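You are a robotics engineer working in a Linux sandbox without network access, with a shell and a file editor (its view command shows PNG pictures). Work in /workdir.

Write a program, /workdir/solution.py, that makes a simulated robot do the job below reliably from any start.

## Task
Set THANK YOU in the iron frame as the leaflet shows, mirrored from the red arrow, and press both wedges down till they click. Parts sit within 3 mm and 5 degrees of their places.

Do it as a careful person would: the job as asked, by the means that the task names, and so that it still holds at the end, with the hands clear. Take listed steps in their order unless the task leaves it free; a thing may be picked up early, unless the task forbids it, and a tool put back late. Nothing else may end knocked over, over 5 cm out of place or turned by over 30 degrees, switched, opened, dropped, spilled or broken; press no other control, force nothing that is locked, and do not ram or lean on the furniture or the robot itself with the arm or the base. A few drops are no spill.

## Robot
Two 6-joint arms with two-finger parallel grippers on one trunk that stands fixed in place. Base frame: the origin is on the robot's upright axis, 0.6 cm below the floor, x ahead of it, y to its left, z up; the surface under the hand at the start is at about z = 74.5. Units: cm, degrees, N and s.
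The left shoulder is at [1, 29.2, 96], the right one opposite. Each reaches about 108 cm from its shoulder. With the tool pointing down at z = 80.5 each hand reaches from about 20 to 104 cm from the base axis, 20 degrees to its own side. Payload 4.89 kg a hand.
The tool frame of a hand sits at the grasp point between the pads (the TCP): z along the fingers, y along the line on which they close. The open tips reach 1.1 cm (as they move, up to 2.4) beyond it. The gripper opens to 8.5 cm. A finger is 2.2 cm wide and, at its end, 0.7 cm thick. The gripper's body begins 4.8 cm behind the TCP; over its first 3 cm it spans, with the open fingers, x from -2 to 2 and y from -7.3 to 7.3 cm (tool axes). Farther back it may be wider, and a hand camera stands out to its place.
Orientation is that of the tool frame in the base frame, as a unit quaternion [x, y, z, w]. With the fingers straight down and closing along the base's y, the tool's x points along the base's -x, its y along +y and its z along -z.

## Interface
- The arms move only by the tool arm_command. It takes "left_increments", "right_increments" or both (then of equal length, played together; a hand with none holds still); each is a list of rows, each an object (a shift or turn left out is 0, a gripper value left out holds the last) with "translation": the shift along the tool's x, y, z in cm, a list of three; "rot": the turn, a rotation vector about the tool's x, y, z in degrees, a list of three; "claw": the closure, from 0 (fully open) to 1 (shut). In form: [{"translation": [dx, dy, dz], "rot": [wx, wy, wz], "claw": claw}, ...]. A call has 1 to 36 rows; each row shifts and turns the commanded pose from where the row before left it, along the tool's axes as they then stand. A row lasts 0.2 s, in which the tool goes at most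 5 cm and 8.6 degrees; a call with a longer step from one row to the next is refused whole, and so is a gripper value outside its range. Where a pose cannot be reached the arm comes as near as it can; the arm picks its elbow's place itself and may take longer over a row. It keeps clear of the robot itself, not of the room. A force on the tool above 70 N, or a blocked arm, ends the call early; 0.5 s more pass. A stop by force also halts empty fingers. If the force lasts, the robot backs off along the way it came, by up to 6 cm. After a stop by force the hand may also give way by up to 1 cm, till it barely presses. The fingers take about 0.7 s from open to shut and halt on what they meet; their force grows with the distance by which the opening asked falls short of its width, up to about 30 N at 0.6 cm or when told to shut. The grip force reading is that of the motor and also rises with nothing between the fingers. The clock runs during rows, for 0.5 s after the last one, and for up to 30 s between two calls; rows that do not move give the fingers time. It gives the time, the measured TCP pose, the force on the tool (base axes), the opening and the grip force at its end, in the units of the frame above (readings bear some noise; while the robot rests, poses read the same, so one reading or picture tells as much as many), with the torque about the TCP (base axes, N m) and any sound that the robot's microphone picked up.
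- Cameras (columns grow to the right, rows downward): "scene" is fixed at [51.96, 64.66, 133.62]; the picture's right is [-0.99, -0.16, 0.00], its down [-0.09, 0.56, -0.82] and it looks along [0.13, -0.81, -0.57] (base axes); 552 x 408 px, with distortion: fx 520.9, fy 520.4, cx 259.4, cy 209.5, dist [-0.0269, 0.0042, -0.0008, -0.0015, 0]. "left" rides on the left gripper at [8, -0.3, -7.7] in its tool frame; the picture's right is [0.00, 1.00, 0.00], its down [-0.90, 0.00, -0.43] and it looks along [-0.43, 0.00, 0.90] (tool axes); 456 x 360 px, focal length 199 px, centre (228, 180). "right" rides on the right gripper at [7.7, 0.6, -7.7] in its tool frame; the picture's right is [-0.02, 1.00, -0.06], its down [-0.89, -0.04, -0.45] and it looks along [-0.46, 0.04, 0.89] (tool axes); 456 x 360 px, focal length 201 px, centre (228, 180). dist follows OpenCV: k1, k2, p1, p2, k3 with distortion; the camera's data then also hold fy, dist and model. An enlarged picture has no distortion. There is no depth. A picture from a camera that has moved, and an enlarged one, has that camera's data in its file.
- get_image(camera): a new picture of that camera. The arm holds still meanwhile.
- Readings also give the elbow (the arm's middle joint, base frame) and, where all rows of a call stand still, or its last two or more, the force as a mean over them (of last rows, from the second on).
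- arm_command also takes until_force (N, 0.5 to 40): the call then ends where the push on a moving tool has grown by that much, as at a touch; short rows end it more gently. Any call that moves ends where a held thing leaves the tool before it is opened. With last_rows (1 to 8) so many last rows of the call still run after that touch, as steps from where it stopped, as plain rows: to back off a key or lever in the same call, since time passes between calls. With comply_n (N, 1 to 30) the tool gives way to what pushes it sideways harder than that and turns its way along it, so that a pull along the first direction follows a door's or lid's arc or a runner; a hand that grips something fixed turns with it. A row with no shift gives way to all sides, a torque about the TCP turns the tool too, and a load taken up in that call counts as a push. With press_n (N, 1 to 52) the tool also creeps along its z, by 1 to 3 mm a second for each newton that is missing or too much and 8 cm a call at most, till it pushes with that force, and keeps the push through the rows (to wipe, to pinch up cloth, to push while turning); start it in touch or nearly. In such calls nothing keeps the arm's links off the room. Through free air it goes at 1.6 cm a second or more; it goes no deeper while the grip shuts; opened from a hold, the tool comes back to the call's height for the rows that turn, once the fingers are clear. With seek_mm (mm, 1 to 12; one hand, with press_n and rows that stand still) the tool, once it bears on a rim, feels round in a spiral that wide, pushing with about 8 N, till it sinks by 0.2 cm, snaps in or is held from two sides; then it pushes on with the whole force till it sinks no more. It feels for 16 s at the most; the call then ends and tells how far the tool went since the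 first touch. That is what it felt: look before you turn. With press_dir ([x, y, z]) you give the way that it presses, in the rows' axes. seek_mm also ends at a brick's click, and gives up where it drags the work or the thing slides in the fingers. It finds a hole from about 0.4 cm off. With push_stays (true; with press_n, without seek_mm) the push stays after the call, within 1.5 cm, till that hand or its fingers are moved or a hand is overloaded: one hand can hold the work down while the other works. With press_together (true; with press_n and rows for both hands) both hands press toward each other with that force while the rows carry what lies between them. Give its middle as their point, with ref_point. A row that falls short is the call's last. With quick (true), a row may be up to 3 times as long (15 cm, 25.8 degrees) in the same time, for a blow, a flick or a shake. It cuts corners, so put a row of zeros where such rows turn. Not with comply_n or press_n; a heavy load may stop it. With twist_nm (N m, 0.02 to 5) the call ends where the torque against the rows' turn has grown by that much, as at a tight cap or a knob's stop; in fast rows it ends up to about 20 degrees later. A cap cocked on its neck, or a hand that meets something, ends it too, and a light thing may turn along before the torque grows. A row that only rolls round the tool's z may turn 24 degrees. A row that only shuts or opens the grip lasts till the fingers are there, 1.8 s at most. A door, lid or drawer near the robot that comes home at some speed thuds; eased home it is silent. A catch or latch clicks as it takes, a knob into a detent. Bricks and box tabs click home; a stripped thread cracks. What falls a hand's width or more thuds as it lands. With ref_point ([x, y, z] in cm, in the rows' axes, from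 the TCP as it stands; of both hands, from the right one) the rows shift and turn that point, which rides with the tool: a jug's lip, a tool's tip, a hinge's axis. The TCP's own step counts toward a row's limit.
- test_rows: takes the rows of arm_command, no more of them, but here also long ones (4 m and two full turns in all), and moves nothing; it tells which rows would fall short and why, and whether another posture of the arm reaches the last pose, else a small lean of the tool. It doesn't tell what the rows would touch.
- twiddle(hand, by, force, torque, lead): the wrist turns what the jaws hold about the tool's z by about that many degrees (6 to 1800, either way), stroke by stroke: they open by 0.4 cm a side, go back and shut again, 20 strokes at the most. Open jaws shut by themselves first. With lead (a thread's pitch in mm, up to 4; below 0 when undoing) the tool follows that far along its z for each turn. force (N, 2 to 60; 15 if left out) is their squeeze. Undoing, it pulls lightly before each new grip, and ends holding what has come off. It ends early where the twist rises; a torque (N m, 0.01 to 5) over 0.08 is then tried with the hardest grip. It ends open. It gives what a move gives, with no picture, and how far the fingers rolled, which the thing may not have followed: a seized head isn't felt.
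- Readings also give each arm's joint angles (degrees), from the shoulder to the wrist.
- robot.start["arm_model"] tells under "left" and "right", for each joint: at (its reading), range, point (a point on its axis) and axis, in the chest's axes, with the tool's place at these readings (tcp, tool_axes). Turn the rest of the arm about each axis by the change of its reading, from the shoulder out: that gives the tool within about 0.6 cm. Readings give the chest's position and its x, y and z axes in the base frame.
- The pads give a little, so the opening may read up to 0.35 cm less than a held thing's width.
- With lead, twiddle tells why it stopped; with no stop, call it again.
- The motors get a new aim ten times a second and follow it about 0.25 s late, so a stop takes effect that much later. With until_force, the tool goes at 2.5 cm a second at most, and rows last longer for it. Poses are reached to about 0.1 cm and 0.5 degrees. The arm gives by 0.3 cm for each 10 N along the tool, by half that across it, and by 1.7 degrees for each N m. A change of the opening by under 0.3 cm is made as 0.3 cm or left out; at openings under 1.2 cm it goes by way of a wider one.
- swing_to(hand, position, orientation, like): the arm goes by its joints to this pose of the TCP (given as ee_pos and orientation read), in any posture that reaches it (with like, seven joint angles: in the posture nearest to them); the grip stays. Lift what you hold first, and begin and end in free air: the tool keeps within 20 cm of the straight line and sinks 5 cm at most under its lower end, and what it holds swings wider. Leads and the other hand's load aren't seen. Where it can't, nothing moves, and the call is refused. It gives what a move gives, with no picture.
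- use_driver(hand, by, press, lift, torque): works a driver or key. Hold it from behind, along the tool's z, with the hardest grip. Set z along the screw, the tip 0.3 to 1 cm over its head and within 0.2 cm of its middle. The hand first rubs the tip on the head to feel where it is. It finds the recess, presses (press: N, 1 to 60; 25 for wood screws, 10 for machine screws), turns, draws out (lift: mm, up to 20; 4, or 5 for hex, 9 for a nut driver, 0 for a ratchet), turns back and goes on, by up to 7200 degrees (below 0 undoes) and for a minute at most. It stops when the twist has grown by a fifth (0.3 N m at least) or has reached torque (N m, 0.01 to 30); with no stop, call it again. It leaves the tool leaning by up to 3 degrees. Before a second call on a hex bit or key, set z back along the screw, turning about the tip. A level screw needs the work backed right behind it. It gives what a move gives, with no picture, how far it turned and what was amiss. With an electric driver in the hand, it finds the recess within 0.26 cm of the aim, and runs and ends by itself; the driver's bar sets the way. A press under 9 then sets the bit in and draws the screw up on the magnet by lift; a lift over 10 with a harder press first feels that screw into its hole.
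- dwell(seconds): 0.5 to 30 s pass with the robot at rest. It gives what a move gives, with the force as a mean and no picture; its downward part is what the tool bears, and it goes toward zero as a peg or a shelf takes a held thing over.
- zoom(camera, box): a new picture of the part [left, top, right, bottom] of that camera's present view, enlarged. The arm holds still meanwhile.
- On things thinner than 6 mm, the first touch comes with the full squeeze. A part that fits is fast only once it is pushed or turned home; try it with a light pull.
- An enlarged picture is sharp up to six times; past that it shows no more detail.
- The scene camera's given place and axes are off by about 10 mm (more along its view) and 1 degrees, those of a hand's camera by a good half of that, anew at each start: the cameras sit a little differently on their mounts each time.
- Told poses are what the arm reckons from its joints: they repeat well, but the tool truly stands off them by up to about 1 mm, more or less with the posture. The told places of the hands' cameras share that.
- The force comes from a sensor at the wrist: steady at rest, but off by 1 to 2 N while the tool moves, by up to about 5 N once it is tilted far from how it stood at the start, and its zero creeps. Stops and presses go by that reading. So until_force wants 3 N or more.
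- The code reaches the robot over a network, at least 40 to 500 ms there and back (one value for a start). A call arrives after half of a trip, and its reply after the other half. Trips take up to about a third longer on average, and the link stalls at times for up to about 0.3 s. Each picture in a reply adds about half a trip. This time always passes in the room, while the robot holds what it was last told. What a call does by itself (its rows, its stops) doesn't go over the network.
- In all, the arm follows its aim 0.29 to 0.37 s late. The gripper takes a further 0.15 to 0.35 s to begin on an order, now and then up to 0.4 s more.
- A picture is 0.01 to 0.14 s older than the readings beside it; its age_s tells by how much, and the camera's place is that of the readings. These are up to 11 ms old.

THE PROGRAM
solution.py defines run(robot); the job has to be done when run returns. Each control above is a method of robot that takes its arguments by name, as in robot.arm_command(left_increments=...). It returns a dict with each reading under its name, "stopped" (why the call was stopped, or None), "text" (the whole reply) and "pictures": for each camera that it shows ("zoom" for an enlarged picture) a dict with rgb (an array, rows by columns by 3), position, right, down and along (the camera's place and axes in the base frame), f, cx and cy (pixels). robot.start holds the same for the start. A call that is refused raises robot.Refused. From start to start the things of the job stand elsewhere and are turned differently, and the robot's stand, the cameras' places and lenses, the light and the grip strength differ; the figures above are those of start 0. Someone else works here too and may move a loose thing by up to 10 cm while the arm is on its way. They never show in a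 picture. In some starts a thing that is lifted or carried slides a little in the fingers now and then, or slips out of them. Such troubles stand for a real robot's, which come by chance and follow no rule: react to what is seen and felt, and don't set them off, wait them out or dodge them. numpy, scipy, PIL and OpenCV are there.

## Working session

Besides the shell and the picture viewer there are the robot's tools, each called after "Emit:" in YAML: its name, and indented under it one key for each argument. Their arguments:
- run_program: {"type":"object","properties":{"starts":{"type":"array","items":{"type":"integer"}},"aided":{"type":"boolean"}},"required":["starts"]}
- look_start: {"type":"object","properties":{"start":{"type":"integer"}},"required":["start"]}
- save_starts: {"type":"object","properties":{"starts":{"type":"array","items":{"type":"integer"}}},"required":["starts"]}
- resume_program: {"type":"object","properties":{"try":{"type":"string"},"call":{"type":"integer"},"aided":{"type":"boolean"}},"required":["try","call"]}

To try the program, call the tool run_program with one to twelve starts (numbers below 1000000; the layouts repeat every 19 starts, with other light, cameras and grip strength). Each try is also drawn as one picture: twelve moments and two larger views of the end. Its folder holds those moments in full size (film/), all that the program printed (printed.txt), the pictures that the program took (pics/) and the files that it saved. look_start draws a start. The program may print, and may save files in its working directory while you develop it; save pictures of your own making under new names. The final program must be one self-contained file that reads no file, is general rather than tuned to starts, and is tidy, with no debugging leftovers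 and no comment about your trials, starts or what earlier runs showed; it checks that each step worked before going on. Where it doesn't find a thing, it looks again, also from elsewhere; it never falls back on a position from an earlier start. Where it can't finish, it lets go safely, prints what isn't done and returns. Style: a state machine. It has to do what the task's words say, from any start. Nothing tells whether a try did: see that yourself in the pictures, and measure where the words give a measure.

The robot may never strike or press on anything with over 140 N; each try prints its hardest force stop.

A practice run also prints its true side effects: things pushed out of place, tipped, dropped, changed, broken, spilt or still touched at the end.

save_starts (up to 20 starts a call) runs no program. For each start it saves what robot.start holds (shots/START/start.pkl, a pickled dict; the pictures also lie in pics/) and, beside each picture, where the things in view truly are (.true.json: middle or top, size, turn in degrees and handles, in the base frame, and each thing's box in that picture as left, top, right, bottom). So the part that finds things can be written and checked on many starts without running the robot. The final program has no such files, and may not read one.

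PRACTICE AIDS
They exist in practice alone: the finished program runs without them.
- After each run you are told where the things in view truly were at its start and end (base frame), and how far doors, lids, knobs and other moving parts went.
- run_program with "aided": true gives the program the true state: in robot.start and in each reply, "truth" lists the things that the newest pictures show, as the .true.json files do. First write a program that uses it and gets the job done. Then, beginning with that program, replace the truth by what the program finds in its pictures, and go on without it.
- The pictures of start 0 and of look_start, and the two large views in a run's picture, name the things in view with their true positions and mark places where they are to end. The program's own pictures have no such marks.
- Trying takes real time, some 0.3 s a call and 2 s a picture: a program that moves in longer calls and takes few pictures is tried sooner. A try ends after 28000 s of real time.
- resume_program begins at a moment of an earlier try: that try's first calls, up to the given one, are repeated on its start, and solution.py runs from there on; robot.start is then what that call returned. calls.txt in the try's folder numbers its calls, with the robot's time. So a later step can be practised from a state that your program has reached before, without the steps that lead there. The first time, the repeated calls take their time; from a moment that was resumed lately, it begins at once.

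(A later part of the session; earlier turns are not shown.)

View /workdir/tmp/a.png

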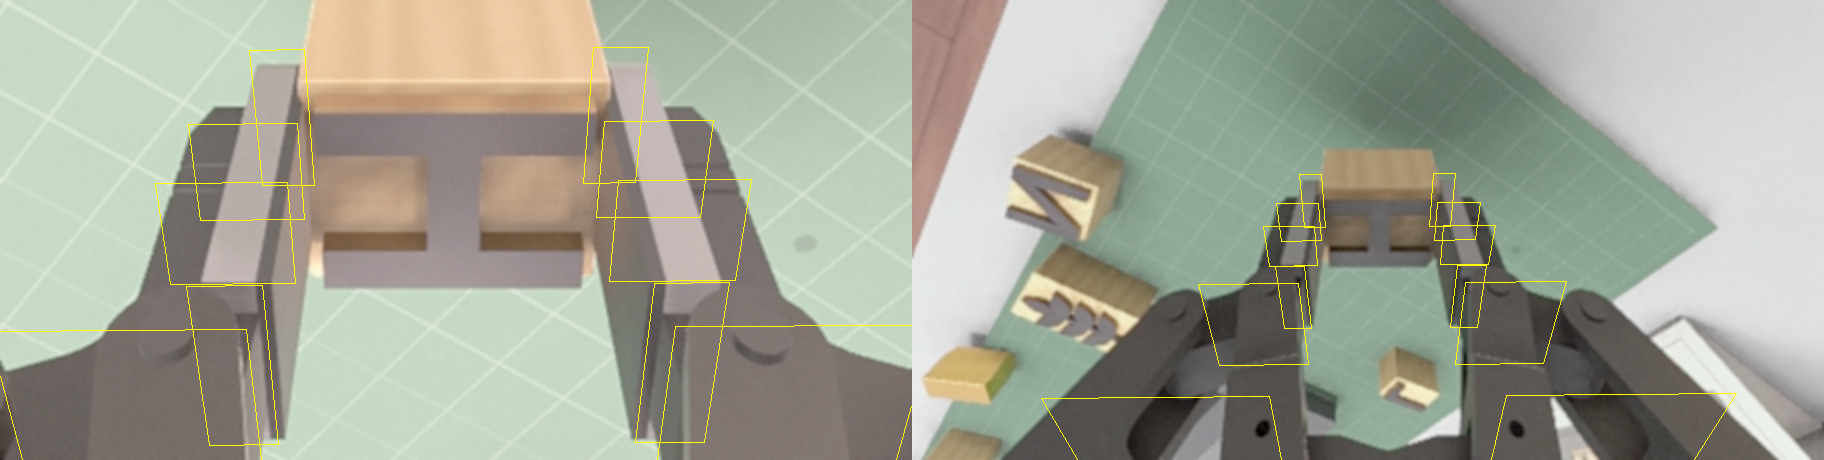

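```bash
cd /workdir; mkdir -p dev/src; cat > dev/src/1_geometry.py <<'E'
"""Sets THANK YOU in the iron type frame and locks both rows with the brass wedges.

Models of the frame and of the parts are fitted to enlarged pictures of the hand cameras, a
planner picks grasps (and regrasps on the board where needed), and the state machine in `Job`
moves one part after the other, checking each step. Units: cm, degrees, N.
"""
import itertools
from collections import Counter, namedtuple
from functools import cached_property, lru_cache

import cv2
import numpy as np
from scipy import ndimage
from scipy.optimize import least_squares
from scipy.spatial.transform import Rotation

# ------------------------------------------------------------------------------------------------
# Geometry. A pose is a 4 x 4 matrix.

UP = np.array([0.0, 0.0, 1.0])
CORNERS = np.array(list(itertools.product((-1.0, 1.0), repeat=3)))
SQUARE = np.array([[1.0, 1.0], [-1.0, 1.0], [-1.0, -1.0], [1.0, -1.0]])
inverse = np.linalg.inv


def length(vectors):
    return np.linalg.norm(vectors, axis=-1)


def unit(vectors):
    return vectors / np.maximum(length(vectors), 1e-9)[..., None]


def wrapped(angle):
    return (angle + 180.0) % 360.0 - 180.0


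def bearing(vector):
    return np.degrees(np.arctan2(vector[1], vector[0]))


def shift(vector):
    pose = np.eye(4)
    pose[:3, 3] = vector
    return pose


def turn(x=0.0, y=0.0, z=0.0):
    """The turn by the rotation vector (x, y, z)."""
    pose = np.eye(4)
    pose[:3, :3] = cv2.Rodrigues(np.radians([x, y, z]))[0]
    return pose


def turn_vector(pose):
    return Rotation.from_matrix(pose[:3, :3]).as_rotvec(degrees=True)


def placed(pose, position):
    """The orientation of `pose` at another position."""
    return shift(position - pose[:3, 3]) @ pose


def carry(pose, points):
    return np.asarray(points, float) @ pose[:3, :3].T + pose[:3, 3]


def tilt(pose):
    return np.degrees(np.arccos(np.clip(pose[2, 2], -1.0, 1.0)))


def at_height(points, z):
    return np.column_stack([points, np.full(len(points), z)])


class Box(namedtuple("Box", "pose half")):
    def corners(self):
        return carry(self.pose, CORNERS * self.half)

    def distance(self, points):
        """Signed distance from the box's surface, negative inside."""
        beyond = np.abs(carry(inverse(self.pose), points)) - self.half
        return length(np.maximum(beyond, 0.0)) + np.minimum(beyond.max(axis=-1), 0.0)


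# ------------------------------------------------------------------------------------------------
# The kit at scale 1; its true scale is measured. In the axes of the frame and of each part,
# x points to the arrow's end of a row and y to the head of the letters.

FRAME_HALF = np.array([9.75, 6.1])
FRAME_HEIGHT = 1.55
CHANNEL_HALF = np.array([8.155, 1.75])
CHANNEL_DEPTH = 1.0
ROW_Y = (2.75, -2.75)
ARROW = (9.0, 2.75, 0.0)
ROWS = (("T", "H", "A", "N", "K"), ("Y", "O", "U", "sprig"))
SPARES = ("E", "L")
WEDGE = "wedge"
WIDTHS = {"T": 2.3, "H": 2.9, "A": 3.1, "N": 3.3, "K": 2.7, "Y": 2.5, "O": 3.5, "U": 2.8,
          "sprig": 5.53, "E": 2.45, "L": 2.1, WEDGE: 1.8}
PLAY = 0.03
BEVEL = 0.02
INK_Z = 1.33


def mirrored(half, flip=(-1, 1)):
    return half + [(x * flip[0], y * flip[1]) for x, y in reversed(half)]


def half_turned(half):
    return half + [(-x, -y) for x, y in half]


LEAF = [(-87, 11), (-116, 27), (-137, 62), (-151, 135), (-89, 116), (-54, 94), (-37, 62), (-30, 11)]
STALK = [(-258, 0), (-209, 30), (-173, 42), (-135, 33), (-100, 11)]
STALK += [(x + 120 * pair, y) for pair in range(3) for x, y in LEAF] + [(257, 11)]
GLYPHS = {  # outlines of the mirrored faces, in tenths of a millimetre
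    "T": [mirrored([(97, 150), (97, 92), (29, 92), (29, -150)])],
    "H": [mirrored([(69, 29), (69, 150), (127, 150), (127, -150), (69, -150), (69, -29)])],
    "A": [mirrored([(30, 150), (137, -150), (75, -150), (56, -96)]), [(0, 64), (35, -38), (-35, -38)]],
    "N": [half_turned([(147, 150), (80, 150), (-89, -66), (-89, 150), (-147, 150)])],
    "K": [[(117, 150), (59, 150), (59, 36), (-45, 150), (-121, 150), (-13, 29), (-121, -150),
           (-55, -150), (28, -15), (59, -49), (59, -150), (117, -150)]],
    "Y": [mirrored([(0, 54), (50, 150), (107, 150), (107, 135), (29, -17), (29, -150)])],
    "O": [half_turned(mirrored([(157, 54), (150, 91), (128, 123), (98, 143), (62, 150)])),
          half_turned(mirrored([(99, 54), (89, 81), (65, 92)]))],
    "U": [mirrored([(30, -91), (53, -79), (64, -55), (64, 150), (122, 150), (122, -54), (114, -91),
                    (93, -123), (62, -143), (26, -150)])],
    "sprig": [mirrored(STALK, (1, -1))],
    "E": [mirrored([(-84, 29), (47, 29), (47, 92), (-105, 92), (-105, 150), (105, 150)], (1, -1))],
    "L": [[(87, 150), (29, 150), (29, -92), (-87, -92), (-87, -150), (87, -150)]],
    WEDGE: [],
}
WEDGE_PROFILE = [(-0.52, -1.0), (0.52, -1.0), (0.89, -0.25), (0.89, 1.09), (-0.89, 1.09), (-0.89, -0.25)]

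YELLOW, GREEN, LIGHT, PLAIN = range(4)  # what rises across an edge; PLAIN: any change of colour
WOOD, INK = 1, 2

Edges = namedtuple("Edges", "points tangents faces")
Shape = namedtuple("Shape", "body glyph edges half")


def sample_edges(segments, spacing, margin):
    """Points along (start, end, normals of the two adjoining faces) segments."""
    points, tangents, faces = [], [], []
    for start, end, normals in segments:
        span = length(end - start) - 2 * margin
        count = int(span / spacing + 0.7)
        direction = unit(end - start)
        for index in range(count):
            points.append(start + direction * (margin + span * (index + 0.5) / count))
            tangents.append(direction)
            faces.append(normals)
    return Edges(np.array(points), np.array(tangents), np.array(faces, float))


def sides(ring):
    return zip(ring, np.roll(ring, -1, axis=0))


@lru_cache(maxsize=None)
def part_shape(kind):
    """A part is a prism along y with its foot at z = -1, and a raised glyph on top."""
    if kind == WEDGE:
        profile, half = np.array(WEDGE_PROFILE), np.array([WIDTHS[kind] / 2, 1.68, 1.05])
    else:
        half = np.array([WIDTHS[kind] / 2, 1.7, 1.165])
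        profile = SQUARE * (half[0] - BEVEL, 1.0 - BEVEL)
    ring = np.insert(profile, 1, 0.0, axis=1)
    end = np.array([0.0, half[1] - BEVEL, 0.0])
    normals = [unit(np.cross(end, b - a)) for a, b in sides(ring)]
    segments = []
    for index, (a, b) in enumerate(sides(ring)):
        segments += [(a + side, b + side, (normals[index], unit(side))) for side in (end, -end)]
        segments.append((a - end, a + end, (normals[index], normals[index - 1])))
    glyph = [at_height(np.array(outline) / 100.0, INK_Z) for outline in GLYPHS[kind]]
    segments += [(a, b, (UP, -UP)) for outline in glyph for a, b in sides(outline)]
    return Shape(np.vstack([ring + end, ring - end]), glyph, sample_edges(segments, 0.13, 0.1), half)


@lru_cache(maxsize=None)
def frame_edges():
    """Upper and lower edges of the frame's walls; the first face of each is its wall."""
    segments = []
    for ring, outward, depth in ([(SQUARE * FRAME_HALF, 1, FRAME_HEIGHT)]
                                 + [(SQUARE * CHANNEL_HALF + (0, y), -1, CHANNEL_DEPTH) for y in ROW_Y]):
        for z in (0.0, -depth):
            segments += [(a, b, (outward * unit(np.cross(b - a, UP)), UP))
                         for a, b in sides(at_height(ring, z))]
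    return sample_edges(segments, 0.2, 0.5)


class Thing:
    """A model at a pose, with a scale and the share of its edges that its last fit found."""

    def __init__(self, kind, pose, scale, quality=0.0):
        self.kind, self.pose, self.scale, self.quality = kind, pose, scale, quality

    @property
    def position(self):
        return self.pose[:3, 3]

    def moved(self, pose, scale=None):
        return type(self)(self.kind, pose, scale or self.scale, self.quality)

    def world(self, points):
        return carry(self.pose, np.asarray(points) * self.scale)

    def seen_edges(self, edges, view):
        """Edge points, their pixels, their normals there, and how squarely their faces are seen."""
        rotation = self.pose[:3, :3]
        points = self.world(edges.points)
        pixels = view.project(points)
        along = unit(view.project(points + 0.01 * edges.tangents @ rotation.T) - pixels)
        facing = np.einsum("nfi,ni->nf", edges.faces, unit(view.position - points) @ rotation)
        return points, pixels, along[:, ::-1] * (-1, 1), facing


def fill(image, polygons, value):
    cv2.fillPoly(image, [np.round(polygon * 16).astype(np.int32) for polygon in polygons], value, shift=4)


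def hull(pixels):
    return cv2.convexHull(pixels.astype(np.float32))[:, 0]


class Part(Thing):
    """A letter block, the sprig block or a wedge."""

    @property
    def shape(self):
        return part_shape(self.kind)

    def box(self):
        half = self.shape.half
        return Box(self.pose @ shift(UP * (half[2] - 1.0) * self.scale), half * self.scale)

    def paint(self, view, relief=True):
        """A picture of WOOD and INK labels as the view would show the part."""
        labels = np.zeros(view.seen.shape, np.uint8)
        fill(labels, [hull(view.project(self.world(self.shape.body)))], WOOD)
        faces = [view.project(self.world(outline)) for outline in self.shape.glyph]
        if relief:
            for outline, face in zip(self.shape.glyph, faces):
                foot = view.project(self.world(at_height(outline[:, :2], 1.0)))
                for wall in np.stack([face, np.roll(face, 1, 0), np.roll(foot, 1, 0), foot], axis=1):
                    fill(labels, [wall], WOOD)
        if faces and (view.position - self.world(UP * INK_Z)) @ self.pose[:3, 2] > 0:
            fill(labels, faces, INK)
        return labels

    def outline(self, view):
        """Visible edge points, their normals in the picture and what rises along these."""
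        points, pixels, normals, facing = self.seen_edges(self.shape.edges, view)
        labels = self.paint(view)
        step = normals * max(2.0, 0.06 * view.density(self.position))
        ahead, behind = (view.pick(labels, pixels + side) == WOOD for side in (step, -step))
        faces = self.shape.edges.faces
        crease = ahead & behind & (facing.min(axis=1) > 0.15) & ((faces[:, 0] * faces[:, 1]).sum(axis=1) < 0.7)
        keep = ((ahead != behind) & (facing.max(axis=1) > 0)) | crease
        normals = np.where(ahead[:, None], normals, -normals)
        return points[keep], normals[keep], np.where(crease, PLAIN, YELLOW)[keep]


class Frame(Thing):
    """The iron frame; its origin is the middle of its top face."""

    def box(self):
        return Box(self.pose @ shift(-UP * FRAME_HEIGHT / 2 * self.scale),
                   np.append(FRAME_HALF, FRAME_HEIGHT / 2) * self.scale)

    def paint(self, view):
        """A picture that is 1 on the frame's iron and 2 on the floors of its channels."""
        labels, floors, mouths = np.zeros((3,) + view.seen.shape, np.uint8)
        fill(labels, [hull(view.project(self.box().corners()))], 1)
        for image, z in ((floors, -CHANNEL_DEPTH), (mouths, 0.0)):
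            fill(image, [view.project(self.world(at_height(SQUARE * CHANNEL_HALF + (0, y), z)))
                         for y in ROW_Y], 1)
        return labels + floors * mouths

    def outline(self, view):
        edges = frame_edges()
        points, pixels, normals, facing = self.seen_edges(edges, view)
        wall = facing[:, 0]
        outward = view.project(self.world(edges.points + 0.01 * edges.faces[:, 0])) - pixels
        normals = normals * np.sign((normals * outward).sum(axis=1))[:, None]
        top = edges.points[:, 2] == 0
        outer = (np.abs(edges.points[:, :2]) > FRAME_HALF - 0.01).any(axis=1)
        border = np.where(top, wall < -0.02, wall > 0.02)
        keep = border | (top & (wall > 0.25))
        rises = np.where(border, np.where(outer, GREEN, LIGHT), PLAIN)
        return points[keep], normals[keep], rises[keep]

    def seat(self, slot):
        """The part as it is to sit in the frame."""
        return Part(slot.kind, self.pose @ shift(np.array([slot.x, slot.y, 0.0]) * self.scale), self.scale)


Slot = namedtuple("Slot", "kind x y")


def leaflet_slots():
    """The places in the leaflet's order: each row from the arrow's end, then the wedges."""
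    blocks, wedges = [], []
    for kinds, y in zip(ROWS, ROW_Y):
        edge = CHANNEL_HALF[0]
        for kind in kinds + (WEDGE,):
            (wedges if kind == WEDGE else blocks).append(Slot(kind, edge - PLAY - WIDTHS[kind] / 2, y))
            edge -= PLAY + WIDTHS[kind]
    return blocks + wedges


SLOTS = leaflet_slots()
E
cat > dev/src/2_vision.py <<'E'
# ------------------------------------------------------------------------------------------------
# Vision

FINE = 0.0  # a search for edges within two pixels only


class View:
    """A picture with its pinhole camera; `seen` is false where something known hides the scene."""

    def __init__(self, rgb, pose, f, centre, white, seen=None):
        self.rgb, self.pose, self.f, self.centre, self.white = rgb, pose, f, np.array(centre), white
        self.position, self.axes = pose[:3, 3], pose[:3, :3]
        self.seen = np.ones(rgb.shape[:2], np.uint8) if seen is None else seen

    def project(self, points):
        local = (points - self.position) @ self.axes
        return self.f * local[..., :2] / np.maximum(local[..., 2:], 0.5) + self.centre

    def density(self, points):
        """Pixels to the centimetre at these points."""
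        return self.f / np.maximum((points - self.position) @ self.axes[:, 2], 0.5)

    def at_level(self, pixels, z):
        """Where the rays through these pixels reach the height z."""
        rays = at_height((np.atleast_2d(pixels) - self.centre) / self.f, 1.0) @ self.axes.T
        return self.position + rays * (z - self.position[2]) / rays[:, 2:]

    def without(self, bodies):
        """The view less what the convex hulls of these sets of points cover."""
        seen = self.seen.copy()
        for points in bodies:
            fill(seen, [hull(self.project(points))], 0)
        return View(self.rgb, self.pose, self.f, self.centre, self.white, seen)

    def facing(self, plane, half, density):
        """The view resampled to look squarely at a rectangle about the origin of the pose `plane`."""
        pose = placed(plane @ turn(x=180), self.position)
        local = carry(inverse(pose), plane[:3, 3])
        size = np.round(2 * density * np.asarray(half)).astype(int)
        f, centre = density * local[2], (size - 1) / 2 - density * local[:2]
        own, new = (np.array([[k, 0, c[0]], [0, k, c[1]], [0, 0, 1]]) for k, c in
                    ((self.f, self.centre), (f, centre)))
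        warp = own @ self.axes.T @ pose[:3, :3] @ inverse(new)
        blurred = cv2.GaussianBlur(self.rgb, (0, 0), max(0.3, 0.3 * self.density(plane[:3, 3]) / density))
        rgb, seen = (cv2.warpPerspective(image, warp, tuple(size), flags=cv2.INTER_LINEAR | cv2.WARP_INVERSE_MAP)
                     for image in (blurred, self.seen))
        return View(rgb, pose, f, centre, self.white, seen)

    @staticmethod
    def pick(image, pixels, interpolation=cv2.INTER_NEAREST):
        grid = pixels.reshape(len(pixels), -1, 2).astype(np.float32)
        return cv2.remap(image, grid, None, interpolation).reshape(pixels.shape[:-1] + image.shape[2:])

    @cached_property
    def layers(self):
        """Per pixel: how much it looks like wood or brass, how much like the board, its log lightness."""
        red, green, blue = cv2.split(np.log(self.rgb / self.white.astype(np.float32) + 6.0))
        yellow = np.clip((np.minimum(green - blue, 0.7 * (red - blue)) - 0.08) / 0.2, 0, 1)
        glare = np.clip((self.rgb[..., 1] - 225.0) / 20.0, 0, 1)
        yellow = np.maximum(yellow, 0.7 * glare)
        board = np.clip((green - red - 0.05) / 0.12, 0, 1) * (1 - yellow)
        return cv2.merge([yellow, board, (red + green + blue) / 3])

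    def find_edges(self, points, normals, rises, reach):
        """How far along the normals (cm) the picture's edges lie, and which of them were found."""
        density = self.density(points)
        span = np.ceil(max(2.0, reach * np.median(density)))
        stride = max(0.5, span / 16)
        steps = np.arange(-span - 2 * stride, span + 2.1 * stride, stride)
        lines = self.project(points)[:, None] + normals[:, None] * steps[:, None]
        rows = np.arange(len(points))
        if reach == FINE:
            profile = self.pick(self.rgb, lines, cv2.INTER_LINEAR)
            contrast = length(profile[:, 4:] - profile[:, :-4]) / 9.0
        else:
            profile = self.pick(self.layers, lines, cv2.INTER_LINEAR)[rows, :, np.minimum(rises, LIGHT)]
            contrast = (profile[:, 4:] - profile[:, :-4]) / 0.1
        seen = self.pick(self.seen, lines)
        contrast = contrast * seen[:, 4:] * seen[:, :-4]
        steps = steps[2:-2]
        best = np.clip((contrast * (1 - 0.4 * np.abs(steps) / span)).argmax(axis=1), 1, len(steps) - 2)
        before, peak, after = (contrast[rows, best + side] for side in (-1, 0, 1))
        between = 0.5 * (before - after) / np.minimum(before - 2 * peak + after, -1e-6)
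        found = (peak > 1.0) & (np.abs(between) < 2.0) & ((rises != PLAIN) | (reach == FINE))
        return (steps[best] + stride * between) / density, found

    def visible_outline(self, thing):
        points, normals, rises = thing.outline(self)
        if len(points) == 0:
            return points, normals, rises
        across = self.project(points)[:, None] + normals[:, None] * np.array([[-3.0], [3.0]])
        keep = self.pick(self.seen, across).all(axis=1)
        return points[keep], normals[keep], rises[keep]


# How far a fit may move a model: x, y, z (cm), turns about them (radians), log scale.
ANY_POSE = np.array([1.0, 1.0, 1.0, 0.4, 0.4, 0.4, 1e-6])
ANY_POSE_AND_SIZE = np.array([1.0, 1.0, 1.0, 0.4, 0.4, 0.4, 0.1])
LEVEL_POSE = np.array([2.0, 2.0, 3.0, 0.02, 0.02, 0.2, 1e-6])
SLID_POSE = np.array([1.0, 1.0, 0.01, 1e-6, 1e-6, 0.1, 1e-6])


def fit(thing, views, reaches, freedom):
    """Pulls the model's outline onto the edges in the views, looking as far as each reach in turn."""
    total = np.zeros(7)
    for reach in reaches:
        slopes, misses, tolerances, expected = [], [], [], 0
        for view in views:
            points, normals, rises = view.visible_outline(thing)
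            if len(points) == 0:
                continue
            expected += len(points)
            miss, found = view.find_edges(points, normals, rises, reach)
            points, normals = points[found], normals[found]
            rays = (view.project(points) - view.centre) / view.f
            push = np.column_stack([normals, -(normals * rays).sum(axis=1)]) @ view.axes.T
            arms = points - thing.position
            slopes.append(np.column_stack([push, np.cross(arms, push), (arms * push).sum(axis=1)]))
            misses.append(miss[found])
            tolerances.append(np.maximum(0.03, 1.2 / view.density(points)))
        if sum(map(len, misses)) < 25:
            return type(thing)(thing.kind, thing.pose, thing.scale)
        slopes, misses, tolerances = np.vstack(slopes), np.concatenate(misses), np.concatenate(tolerances)
        noise = np.maximum(reach, tolerances)
        step = np.zeros(7)
        for softness in (1.0, 0.5, 0.3, 0.3):
            weights = 1 / (1 + ((misses - slopes @ step) / (softness * noise)) ** 2) / (2 * noise) ** 2
            step = np.linalg.solve(slopes.T @ (slopes * weights[:, None]) + np.diag(freedom ** -2),
                                   slopes.T @ (misses * weights) - total / freedom ** 2)
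        total += step
        pose = placed(turn(*np.degrees(step[3:6])) @ thing.pose, thing.position + step[:3])
        thing = thing.moved(pose, thing.scale * np.exp(step[6]))
        thing.quality = np.count_nonzero(np.abs(misses - slopes @ step) < tolerances) / expected
    return thing


def match_frame(view, centre, reach, yaws, scales):
    """The likeliest frame within `reach` of `centre`: iron with light channels, and green around it."""
    density, size = 3.0, 15.0
    flat = view.facing(shift(centre), np.add(reach, (size, size)), density)
    small = view.facing(shift(centre), (size, size), density)
    board = np.where(flat.seen, flat.layers[..., GREEN], 0.4).astype(np.float32)
    light = flat.layers[..., LIGHT].copy()

    def contrast(image, high, low):
        return cv2.matchTemplate(image, (high / high.sum() - low / low.sum()).astype(np.float32), cv2.TM_CCORR)

    best = None
    for yaw, scale in itertools.product(yaws, scales):
        frame = Frame("frame", shift(centre) @ turn(z=yaw), scale)
        labels = frame.paint(small)
        around = ndimage.binary_dilation(labels, iterations=4) & (labels == 0)
        scores = (contrast(board, around, labels == 1)
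                  + 0.3 * np.tanh(contrast(light, labels == 2, labels == 1)))
        _, score, _, (column, row) = cv2.minMaxLoc(scores)
        if best is None or score > best.quality:
            offset = np.array([column - (scores.shape[1] - 1) / 2, (scores.shape[0] - 1) / 2 - row, 0]) / density
            best = Frame("frame", shift(offset) @ frame.pose, scale, score)
    return best


def fit_frame_afresh(view, guess, scales=(1.0,)):
    """Fits the frame where its place is known to a few centimetres only."""
    yaws = bearing(guess.pose[:3, 0]) + np.array([-4.0, 0.0, 4.0])
    frame = match_frame(view, guess.position, 4.0, yaws, guess.scale * np.array(scales))
    return fit(frame, [view], (0.8, 0.5, 0.25, 0.12, FINE, FINE), LEVEL_POSE)


def turned_to_arrow(view, frame):
    """The frame, turned so that its model's arrow lies on the red one; None if there is none."""
    options = [frame, frame.moved(frame.pose @ turn(z=180))]
    patch = ARROW + at_height(SQUARE * 0.12, 0.0)
    colours = [view.pick(view.rgb, view.project(option.world(patch))).mean(axis=0) + 6.0 for option in options]
    redness = [np.log(red / green) for red, green, _ in colours]
    return options[int(np.argmax(redness))] if abs(redness[0] - redness[1]) > 0.12 else None


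def iron_colour(view, frame):
    """The colour cast that the grey frame has in this view."""
    grey = ndimage.binary_erosion(frame.paint(view) * view.seen, iterations=3) & (view.rgb.max(axis=2) < 240)
    colour = view.rgb[grey].mean(axis=0)
    return colour / colour.mean()


def solve_hand_eye(sightings):
    """The camera's offset and the frame that explain the fits of one frame from several places."""
    marks = at_height(np.vstack([SQUARE * FRAME_HALF, SQUARE * FRAME_HALF / 2]), 0.0)
    first = sightings[0][1]

    def unpack(x):
        pose = shift(first.position + x[6:9]) @ turn(z=bearing(first.pose[:3, 0]) + x[9])
        return shift(x[:3]) @ turn(*x[3:6]), first.moved(pose, x[10])

    def misses(x):
        offset, frame = unpack(x)
        points = frame.world(marks)
        return np.array([(view.project(carry(view.pose @ inverse(view.pose @ offset), points))
                          - view.project(seen.world(marks))) / view.density(seen.position)
                         for view, seen in sightings])

    solution = least_squares(lambda x: np.append(misses(x), 0.02 * x[:6]), np.append(np.zeros(10), first.scale),
                             loss="soft_l1", f_scale=0.02)
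    return (*unpack(solution.x), length(misses(solution.x)).mean(axis=1))
E
cat > dev/src/4_arm.py <<'E'
# ------------------------------------------------------------------------------------------------
# The arms

FULL_GAP = 8.5
HAND_DOWN = turn(y=180)


class Setback(Exception):
    """A step did not work; the state machine gets the hand clear and tries again."""


def hand_pose(position, yaw, pitch=0.0, roll=0.0):
    """Fingers down, camera looking toward `yaw`; a positive pitch makes it look more steeply."""
    return shift(position) @ turn(z=yaw) @ HAND_DOWN @ turn(y=pitch) @ turn(x=roll)


def tip_reach(gap):
    """How far the fingertips reach beyond the TCP at this opening."""
    return np.interp(gap, (0.0, 1.7, 3.4, 4.25, 5.4, 6.45, 7.5, 8.5), (2.38, 2.39, 2.28, 2.18, 1.99, 1.76, 1.45, 1.07))


def finger_bodies(gap):
    """Convex sets of points, in the tool's axes, that cover the pads, the fingers and the palm."""
    tip, inner = tip_reach(gap), gap / 2

    def section(half_width, near, far, z):
        return [(x, y, z) for x in (-half_width, half_width) for y in (near, far)]

    finger = [section(1.15, inner + 0.02, inner + 0.8, tip) + section(1.15, inner + 0.02, inner + 0.8, tip - 3.8),
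              section(0.85, inner + 0.5, inner + 1.4, tip - 0.6) + section(1.0, inner + 0.5, inner + 1.9, tip - 3.8),
              section(1.7, inner, inner + 3.9, tip - 4.2) + section(2.1, 0.7, inner + 4.5, -5.5)]
    bodies = [np.array(points) * (1, side, 1) for points in finger for side in (1, -1)]
    return bodies + [np.array(section(2.1, -4.0, 4.0, -4.8) + section(2.1, -4.0, 4.0, -7.0))]


class Arm:
    """One arm with its gripper and its camera."""

    def __init__(self, robot, side):
        self.robot, self.side = robot, side
        self.read(robot.start)
        self.aim = self.tool
        picture = robot.start["pictures"][side]
        self.lens = picture["f"], np.array([picture["cx"], picture["cy"]]), np.array(picture["rgb"].shape[1::-1])
        self.mount = inverse(self.tool) @ self.told_pose(picture)
        self.offset = np.eye(4)
        self.white = np.ones(3)
        model = robot.start["arm_model"][side]
        points, axis = np.array(model["point"]), np.array(model["axis"][1])
        self.base = points[0] + robot.start["chest position"]
        links = np.diff(points[[1, 3, 4]], axis=0)
        self.upper_arm, self.forearm = length(links - np.outer(links @ axis, axis))
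        self.side_step = (points[6] - points[0]) @ axis
        self.wrist_link = abs((points[6] - points[4]) @ model["axis"][5])
        self.hand_length = abs((model["tcp"] - points[4]) @ model["axis"][6])

    def read(self, reply):
        self.tool = shift(reply[self.side + "_ee_pos"])
        self.tool[:3, :3] = Rotation.from_quat(reply[self.side + "_orientation"]).as_matrix()
        self.gap = reply[self.side + "_finger_gap"]
        self.force = np.array(reply[self.side + "_wrist_force"])

    @property
    def position(self):
        return self.tool[:3, 3]

    def heading(self, point):
        """The direction in which the arm stretches when its wrist is over this point."""
        away = (np.asarray(point) - self.base)[..., :2]
        sideways = np.arcsin(np.clip(self.side_step / length(away), -1.0, 1.0))
        return bearing(away.T) - np.degrees(sideways)

    def posture(self, tools):
        """For an array of tool poses: the stretch left over (below 0: out of reach), and both wrist joints."""
        along = tools[:, :3, 2]
        wrist = tools[:, :3, 3] - self.hand_length * along
        heading = np.radians(self.heading(wrist))
        across = np.column_stack([-np.sin(heading), np.cos(heading), np.zeros(len(tools))])
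        link = unit(np.cross(along, across))
        joint = wrist - self.wrist_link * link - self.side_step * across
        stretch = length(joint - self.base)
        possible = ((-(tools[:, :3, 0] * link).sum(axis=1) > np.cos(np.radians(165)))
                    & (np.abs((along * across).sum(axis=1)) < 0.95)
                    & (length((wrist - self.base)[:, :2]) > 27.0))
        return np.where(possible, self.upper_arm + self.forearm - 0.5 - stretch, -1.0), wrist, joint

    def reaches(self, tool, spare=0.0):
        return self.posture(tool[None])[0][0] > spare

    def path(self, start, goal, step):
        """Poses along a straight line, gentle at both ends, turning the way that the wrist allows."""
        def split(pose):
            axis = np.cross(-UP, pose[:3, 2])
            lean = unit(axis) * np.degrees(np.arctan2(length(axis), -pose[2, 2]))
            heading = self.heading(pose[:3, 3])
            yaw = heading + wrapped(bearing((turn(*-lean) @ pose @ HAND_DOWN)[:3, 0]) - heading)
            return np.concatenate([pose[:3, 3], lean, [yaw]])

        first = split(start)
        change = split(goal) - first
        steps = max(length(change[:3]) / step, (length(change[3:6]) + abs(change[6])) / 8.3)
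        shares = np.ones(max(1, int(np.ceil(steps))))
        if steps > 1:
            shares = np.concatenate([[0.5], shares[1:], [0.5]])
        states = first + np.outer(np.cumsum(shares) / shares.sum(), change)
        return [shift(state[:3]) @ turn(*state[3:6]) @ turn(z=state[6]) @ HAND_DOWN for state in states]

    def command(self, poses, claw=None, **options):
        """One call that leads the commanded pose through `poses`."""
        rows = []
        for before, after in zip([self.aim] + poses, poses):
            change = inverse(before) @ after
            rows.append({"translation": change[:3, 3].round(4).tolist(), "rot": turn_vector(change).round(4).tolist()})
        if claw is not None:
            rows[0]["claw"] = claw
        try:
            reply = self.robot.arm_command(**{self.side + "_increments": rows}, **options)
        except self.robot.Refused as refusal:
            raise Setback(f"a move was refused: {refusal}")
        self.read(reply)
        if not reply["stopped"]:
            self.aim = poses[-1]
        elif "row's line" in reply["stopped"]:
            way = unit(poses[-1][:3, 3] - self.aim[:3, 3])
            self.aim = shift(way * (way @ (self.position - self.aim[:3, 3]))) @ self.aim
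        else:
            self.aim = self.tool
        return reply

    def move(self, *goals, step=4.5, gap=None):
        """Goes through free air by way of the goals, and makes sure that it arrived."""
        claw = None if gap is None else float(np.clip(1 - gap / FULL_GAP, 0.0, 1.0))
        for _ in range(3):
            poses = [self.aim]
            for goal in goals:
                poses += self.path(poses[-1], goal, step)
            poses = poses[1:] + [goals[-1]]
            for first in range(0, len(poses), 36):
                stopped = self.command(poses[first:first + 36], claw)["stopped"]
                if stopped:
                    raise Setback(stopped)
            error = inverse(self.tool) @ goals[-1]
            if length(error[:3, 3]) < 0.3 and length(turn_vector(error)) < 1.2:
                return
            self.aim, goals = self.tool, goals[-1:]
        raise Setback(f"the {self.side} hand does not get to its pose")

    def feel(self, way, force, step=0.15):
        """Shifts the hand by `way` until it touches something; tells whether it did."""
        count = int(np.clip(np.ceil(length(way) / step), 1, 36))
        poses = [shift(way * (index + 1) / count) @ self.aim for index in range(count)]
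        return bool(self.command(poses, until_force=force)["stopped"])

    def open_to(self, gap):
        self.command([self.aim], claw=float(np.clip(1 - gap / FULL_GAP, 0.0, 1.0)))

    @staticmethod
    def told_pose(picture):
        pose = shift(picture["position"])
        axes = np.column_stack([picture["right"], picture["down"], picture["along"]])
        pose[:3, :3] = Rotation.from_matrix(axes).as_matrix()
        return pose

    def vantage(self, target, distance, yaw, pitch=0.0, roll=0.0):
        """A tool pose within reach from which the camera sees the target, clear of the fingers."""
        tool = hand_pose(np.zeros(3), self.heading(target) + yaw, pitch, roll)
        tool = placed(tool, target - carry(tool @ self.mount, unit(np.array([0.0, -0.12, 1.0])) * distance))
        inward = np.append(unit((self.base - tool[:3, 3])[:2]), 0.0)
        for way in sorted(range(-20, 30), key=abs):
            if self.reaches(shift(inward * way) @ tool, 1.5):
                return shift(inward * way) @ tool
        return None

    def look(self, points):
        """An enlarged picture of the part of the camera's view that holds these points."""
        f, centre, size = self.lens
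        local = carry(inverse(self.tool @ self.mount @ self.offset), points)
        pixels = f * local[:, :2] / np.maximum(local[:, 2:], 1.0) + centre
        low = np.clip(np.floor(pixels.min(axis=0)), 0, size - 24)
        high = np.clip(np.ceil(pixels.max(axis=0)), low + 24, size)
        try:
            picture = self.robot.zoom(camera=self.side, box=[int(v) for v in (*low, *high)])["pictures"]["zoom"]
        except self.robot.Refused as refusal:
            raise Setback(f"a picture was refused: {refusal}")
        told = self.told_pose(picture)
        self.tool = told @ inverse(self.mount)
        rgb = cv2.GaussianBlur(picture["rgb"].astype(np.float32), (0, 0), 0.8)
        view = View(rgb, told @ self.offset, picture["f"], (picture["cx"] - 0.5, picture["cy"] - 0.5), self.white)
        return view.without(carry(self.tool, body) for body in finger_bodies(self.gap))
E
cat > dev/collect.py <<'E'

import pickle,time
def run(robot):
    np.set_printoptions(suppress=True,linewidth=200,precision=2)
    truth={}
    class R:
        Refused=robot.Refused; start=robot.start
        def __getattr__(s,n):
            def f(**k):
                r=getattr(robot,n)(**k); s.last=r
                return r
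            return f
    rb=R()
    arms={k:Arm(rb,k) for k in('left','right')}
    def park(a):
        out=np.sign(a.base[1]); p=a.base+carry(turn(z=out*30),[38,0,12]); a.move(hand_pose(p,a.heading(p)))
    out={'cal':[], 'scan':[], 'leaf':[]}
    def pack(v,a): 
        p=rb.last['pictures']['zoom']
        return dict(rgb=p['rgb'],pose=v.pose,f=v.f,centre=v.centre,white=v.white,seen=np.packbits(v.seen),side=a.side,truth=rb.last.get('truth'))
    park(arms['left']); frame=None
    for a,y in((arms['right'],-12),(arms['left'],12)):
        a.move(hand_pose([48,y,113],0,5))
        v=a.look(Box(shift([65,y,76]),(30,55,0)).corners()); out['look']=pack(v,a)
        t=time.time(); g=match_frame(v,np.array([65,y,76.5]),(25,42),range(0,180,6),(1,)); print('match',g.position,bearing(g.pose[:3,0]),round(g.quality,2),round(time.time()-t,2))
        tool=a.vantage(g.position,30,0,5)
        a.move(tool); v=a.look(Box(g.pose,(13.5,10,0)).corners()); f=fit_frame_afresh(v,g,(.9,.95,1,1.05,1.1)); print('fit',f.position,round(f.scale,2),round(f.quality,2))
        if f.quality>.4: frame=turned_to_arrow(v,f)
        if frame: break
        park(a)
    for a in sorted(arms.values(),key=lambda b:b is not a):
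        S=[];W=[]
        for d,yaw,pitch,roll in[(30,0,-12,0),(27,-45,5,20),(28,-95,0,0),(25,0,22,0),(28,95,0,0),(27,45,5,-20)]:
            tool=a.vantage(frame.position,d,yaw,pitch,roll)
            if tool is None: print('none'); continue
            a.move(tool); v=a.look(Box(frame.pose,(12.5,8.5,0)).corners()); f=fit_frame_afresh(v,frame); out['cal'].append(pack(v,a)); print(round(f.quality,2),end=' ')
            if f.quality>.4: S.append((v,f)); W.append(iron_colour(v,f))
        a.offset,frame,err=solve_hand_eye(S); a.white=np.median(W,0)
        print(a.side,a.offset[:3,3],turn_vector(a.offset),frame.position,round(bearing(frame.pose[:3,0]),2),round(frame.scale*19.5,2),(err*10),a.white,np.std(W,0)*100)
        out['frame']=(frame.pose,frame.scale)
        for x in((-27,0) if a.side=='left' else (27,)):
            c=carry(frame.pose,[x,0,-.5]); b=min(arms.values(),key=lambda b:length(b.base-c)) if length(a.base-c)>85 else a
            if b is not a: park(a)
            st=[];T={}
            for yaw in(-35,35):
                tool=b.vantage(c,38,wrapped(bearing(frame.pose[:3,1])-b.heading(c))+yaw,-8); b.move(tool)
                v=b.look(Box(placed(frame.pose,c),(19,22,0)).corners()); d={'over':pack(v,b),'parts':{}}
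                if not T: T={i:t for i,t in enumerate(rb.last['truth']) if ('block' in t['name'] or 'wedge' in t['name']) and abs(carry(inverse(frame.pose),t['centre'])[0]-x)<=13.5}
                for i,t in T.items(): d['parts'][i]=pack(b.look(Box(shift(t['centre']),(4.5,4.5,0)).corners()),b)
                if x==0: out['leaf'].append(pack(b.look(Box(frame.pose@shift([0,23,8]),(30,6,9)).corners()),b))
                st.append(d)
            out['scan'].append((c,T,st))
            if x==0:
                for yaw in(-20,20):
                    c2=carry(frame.pose,[0,24,8]); tool=b.vantage(c2,42,wrapped(bearing(frame.pose[:3,1])-b.heading(c2))+yaw,-30); b.move(tool)
                    out['leaf'].append(pack(b.look(Box(frame.pose@shift([0,24,10])@turn(x=63),(32,18,0)).corners()),b))
            if b is not a: park(b)
        park(a)
    print([ (t['centre'],t['size'],t['yaw'],t['foot_top_z']) for t in out['cal'][0]['truth'] if 'frame' in t['name']])
    pickle.dump(out,open('data.pkl','wb'))
E
cat dev/src/1_geometry.py dev/src/2_vision.py dev/src/4_arm.py dev/collect.py > solution.py
```

```text
(no output)
```

Emit:
run_program:
  starts: [4,5]
  aided: true

```text
start 4: the program ran to its end; ended at 92 s after 75 calls; force stops 0; side effects: none; picture: runs/007_start4/film.png
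truly, at the start (base frame, cm): letter t block middle [61.3, -29.5, 75.6], turned 116.0 degrees; letter h block middle [76.4, 35.4, 75.6], turned 178.0 degrees; letter a block middle [75.5, -31.0, 75.6], turned 136.0 degrees; letter n block middle [54.7, 5.3, 75.6], turned -97.0 degrees; letter k block middle [81.0, -2.0, 75.2], turned -35.0 degrees; letter y block middle [81.9, 14.6, 75.2], turned -101.0 degrees; letter o block middle [61.1, -20.2, 75.6], turned 45.0 degrees; letter u block middle [50.2, 14.5, 74.8], turned 129.0 degrees; sprig block middle [58.9, 30.7, 75.6], turned 161.0 degrees; brass wedge middle [52.5, -2.9, 75.5], turned 1.0 degrees; brass wedge middle [80.8, -8.9, 74.6], turned -8.0 degrees; iron type frame middle [66.2, 4.9, 75.2], turned -93.0 degrees; green project board middle [65.8, 4.9, 74.1], turned -93.0 degrees; letter l block middle [74.7, 20.8, 75.6], turned -88.0 degrees; letter e block middle [65.3, -11.4, 75.6], turned -95.0 degrees
truly, at the end (base frame, cm): letter t block middle [61.3, -29.5, 75.6], turned 116.0 degrees; letter h block middle [76.4, 35.4, 75.6], turned 178.0 degrees; letter a block middle [75.5, -31.0, 75.6], turned 136.0 degrees; letter n block middle [54.7, 5.3, 75.6], turned -97.0 degrees; letter k block middle [81.0, -2.0, 75.2], turned -35.0 degrees; letter y block middle [81.9, 14.6, 75.2], turned -101.0 degrees; letter o block middle [61.1, -20.2, 75.6], turned 45.0 degrees; letter u block middle [50.2, 14.5, 74.8], turned 129.0 degrees; sprig block middle [58.9, 30.7, 75.6], turned 161.0 degrees; brass wedge middle [52.5, -2.9, 75.5], turned 1.0 degrees; brass wedge middle [80.8, -8.9, 74.6], turned -8.0 degrees
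match [66.    4.67 76.5 ] 84.0 0.74 0.11
fit [65.63  4.16 77.46] 0.95 0.92
0.97 0.92 0.95 0.99 0.95 0.98 right [0.23 0.55 1.41] [ 0.27  0.37 -0.6 ] [66.27  4.91 75.88] -93.55 18.77 [0.1  0.11 0.07 0.1  0.14 0.31] [0.99 1.   1.01] [0.07 0.11 0.14]
0.93 0.99 0.92 0.95 0.94 0.96 left [-0.03 -0.06  0.59] [-0.16 -0.04  0.36] [66.23  4.85 76.05] -93.63 18.75 [0.19 0.28 0.14 0.15 0.11 0.37] [1.   0.99 1.01] [0.13 0.15 0.18]
[([66.2, 4.9, 75.2], [18.7, 11.7, 1.5], -93.0, [74.5, 76.0])]

start 5: the program ran to its end; ended at 131 s after 79 calls; force stops 0; side effects: none; picture: runs/007_start5/film.png
truly, at the start (base frame, cm): letter t block middle [35.7, -68.8, 75.0], turned -60.0 degrees; letter h block middle [39.3, -63.2, 75.0], turned 5.0 degrees; letter a block middle [52.0, -15.8, 75.0], turned 122.0 degrees; letter n block middle [51.3, -60.9, 75.0], turned -53.0 degrees; letter k block middle [72.8, -24.7, 75.0], turned 127.0 degrees; letter y block middle [33.4, -61.4, 75.0], turned 12.0 degrees; letter o block middle [55.6, -55.1, 75.0], turned 158.0 degrees; letter u block middle [58.3, -14.0, 75.0], turned 56.0 degrees; sprig block middle [72.4, -17.1, 75.0], turned 24.0 degrees; brass wedge middle [34.5, -35.4, 74.0], turned -55.0 degrees; brass wedge middle [34.7, -50.2, 74.9], turned 88.0 degrees; letter e block middle [43.5, -53.2, 74.9], turned -123.0 degrees; iron type frame middle [51.5, -39.8, 74.6], turned -121.0 degrees; green project board middle [51.1, -39.5, 73.5], turned -121.0 degrees; letter l block middle [65.9, -30.2, 75.0], turned -116.0 degrees
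truly, at the end (base frame, cm): letter t block middle [35.7, -68.8, 75.0], turned -60.0 degrees; letter h block middle [39.3, -63.2, 75.0], turned 5.0 degrees; letter a block middle [52.0, -15.8, 75.0], turned 122.0 degrees; letter n block middle [51.3, -60.9, 75.0], turned -53.0 degrees; letter k block middle [72.8, -24.7, 75.0], turned 127.0 degrees; letter y block middle [33.4, -61.4, 75.0], turned 12.0 degrees; letter o block middle [55.6, -55.1, 75.0], turned 158.0 degrees; letter u block middle [58.3, -14.0, 75.0], turned 56.0 degrees; sprig block middle [72.4, -17.1, 75.0], turned 24.0 degrees; brass wedge middle [34.5, -35.4, 74.0], turned -55.0 degrees; brass wedge middle [34.7, -50.2, 74.9], turned 88.0 degrees; letter e block middle [43.5, -53.2, 74.9], turned -123.0 degrees; iron type frame middle [51.5, -39.8, 74.6], turned -121.0 degrees; green project board middle [51.1, -39.5, 73.5], turned -121.0 degrees
match [ 51.67 -39.67  76.5 ] 59.99999999999999 0.8 0.1
fit [ 51.1  -40.05  77.91] 0.9 0.86
0.98 0.93 0.95 0.98 1.0 1.0 right [ 0.29 -0.42 -0.53] [-0.29  0.5  -0.2 ] [ 51.48 -39.76  75.43] -120.31 19.36 [0.46 0.64 0.16 0.18 0.17 0.24] [0.93 0.97 1.1 ] [0.19 0.12 0.25]
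0.96 0.98 0.98 1.0 0.9 0.83 left [-0.12  0.08 -0.61] [ 0.07 -0.05 -0.49] [ 51.5  -39.75  75.36] -120.66 19.01 [0.11 0.16 0.16 0.14 0.22 0.18] [0.97 0.97 1.06] [0.24 0.1  0.2 ]
[([51.5, -39.8, 74.6], [19.0, 11.9, 1.6], -121.0, [73.8, 75.4])]
```

```bash
cd /workdir; python3 - <<'E'
s=open('dev/collect.py').read()
s=s.replace("[(30,0,-12,0),(27,-45,5,20),(28,-95,0,0),(25,0,22,0),(28,95,0,0),(27,45,5,-20)]","[(44,0,-10,0),(21,0,-10,0),(25,-45,5,20),(33,-95,0,0),(22,0,22,0),(21,95,0,0),(36,45,5,-20)]")
s=s.replace("a.move(tool); v=a.look(Box(frame.pose,(12.5,8.5,0)).corners());","a.move(tool); p0=a.position; v=a.look(Box(frame.pose,(12.5,8.5,0)).corners()); print('d%.0f'%(100*length(a.position-p0)),end=' ');")
s=s.replace("print('match',g.position,bearing(g.pose[:3,0]),round(g.quality,2),round(time.time()-t,2))","print('match',round(g.quality,2),end=' ')").replace("print('fit',f.position,round(f.scale,2),round(f.quality,2))","print('fit',round(f.quality,2))").replace(",np.std(W,0)*100","")
open('dev/collect.py','w').write(s)
E
cat dev/src/1_geometry.py dev/src/2_vision.py dev/src/4_arm.py dev/collect.py > solution.py
```

```text
(no output)
```

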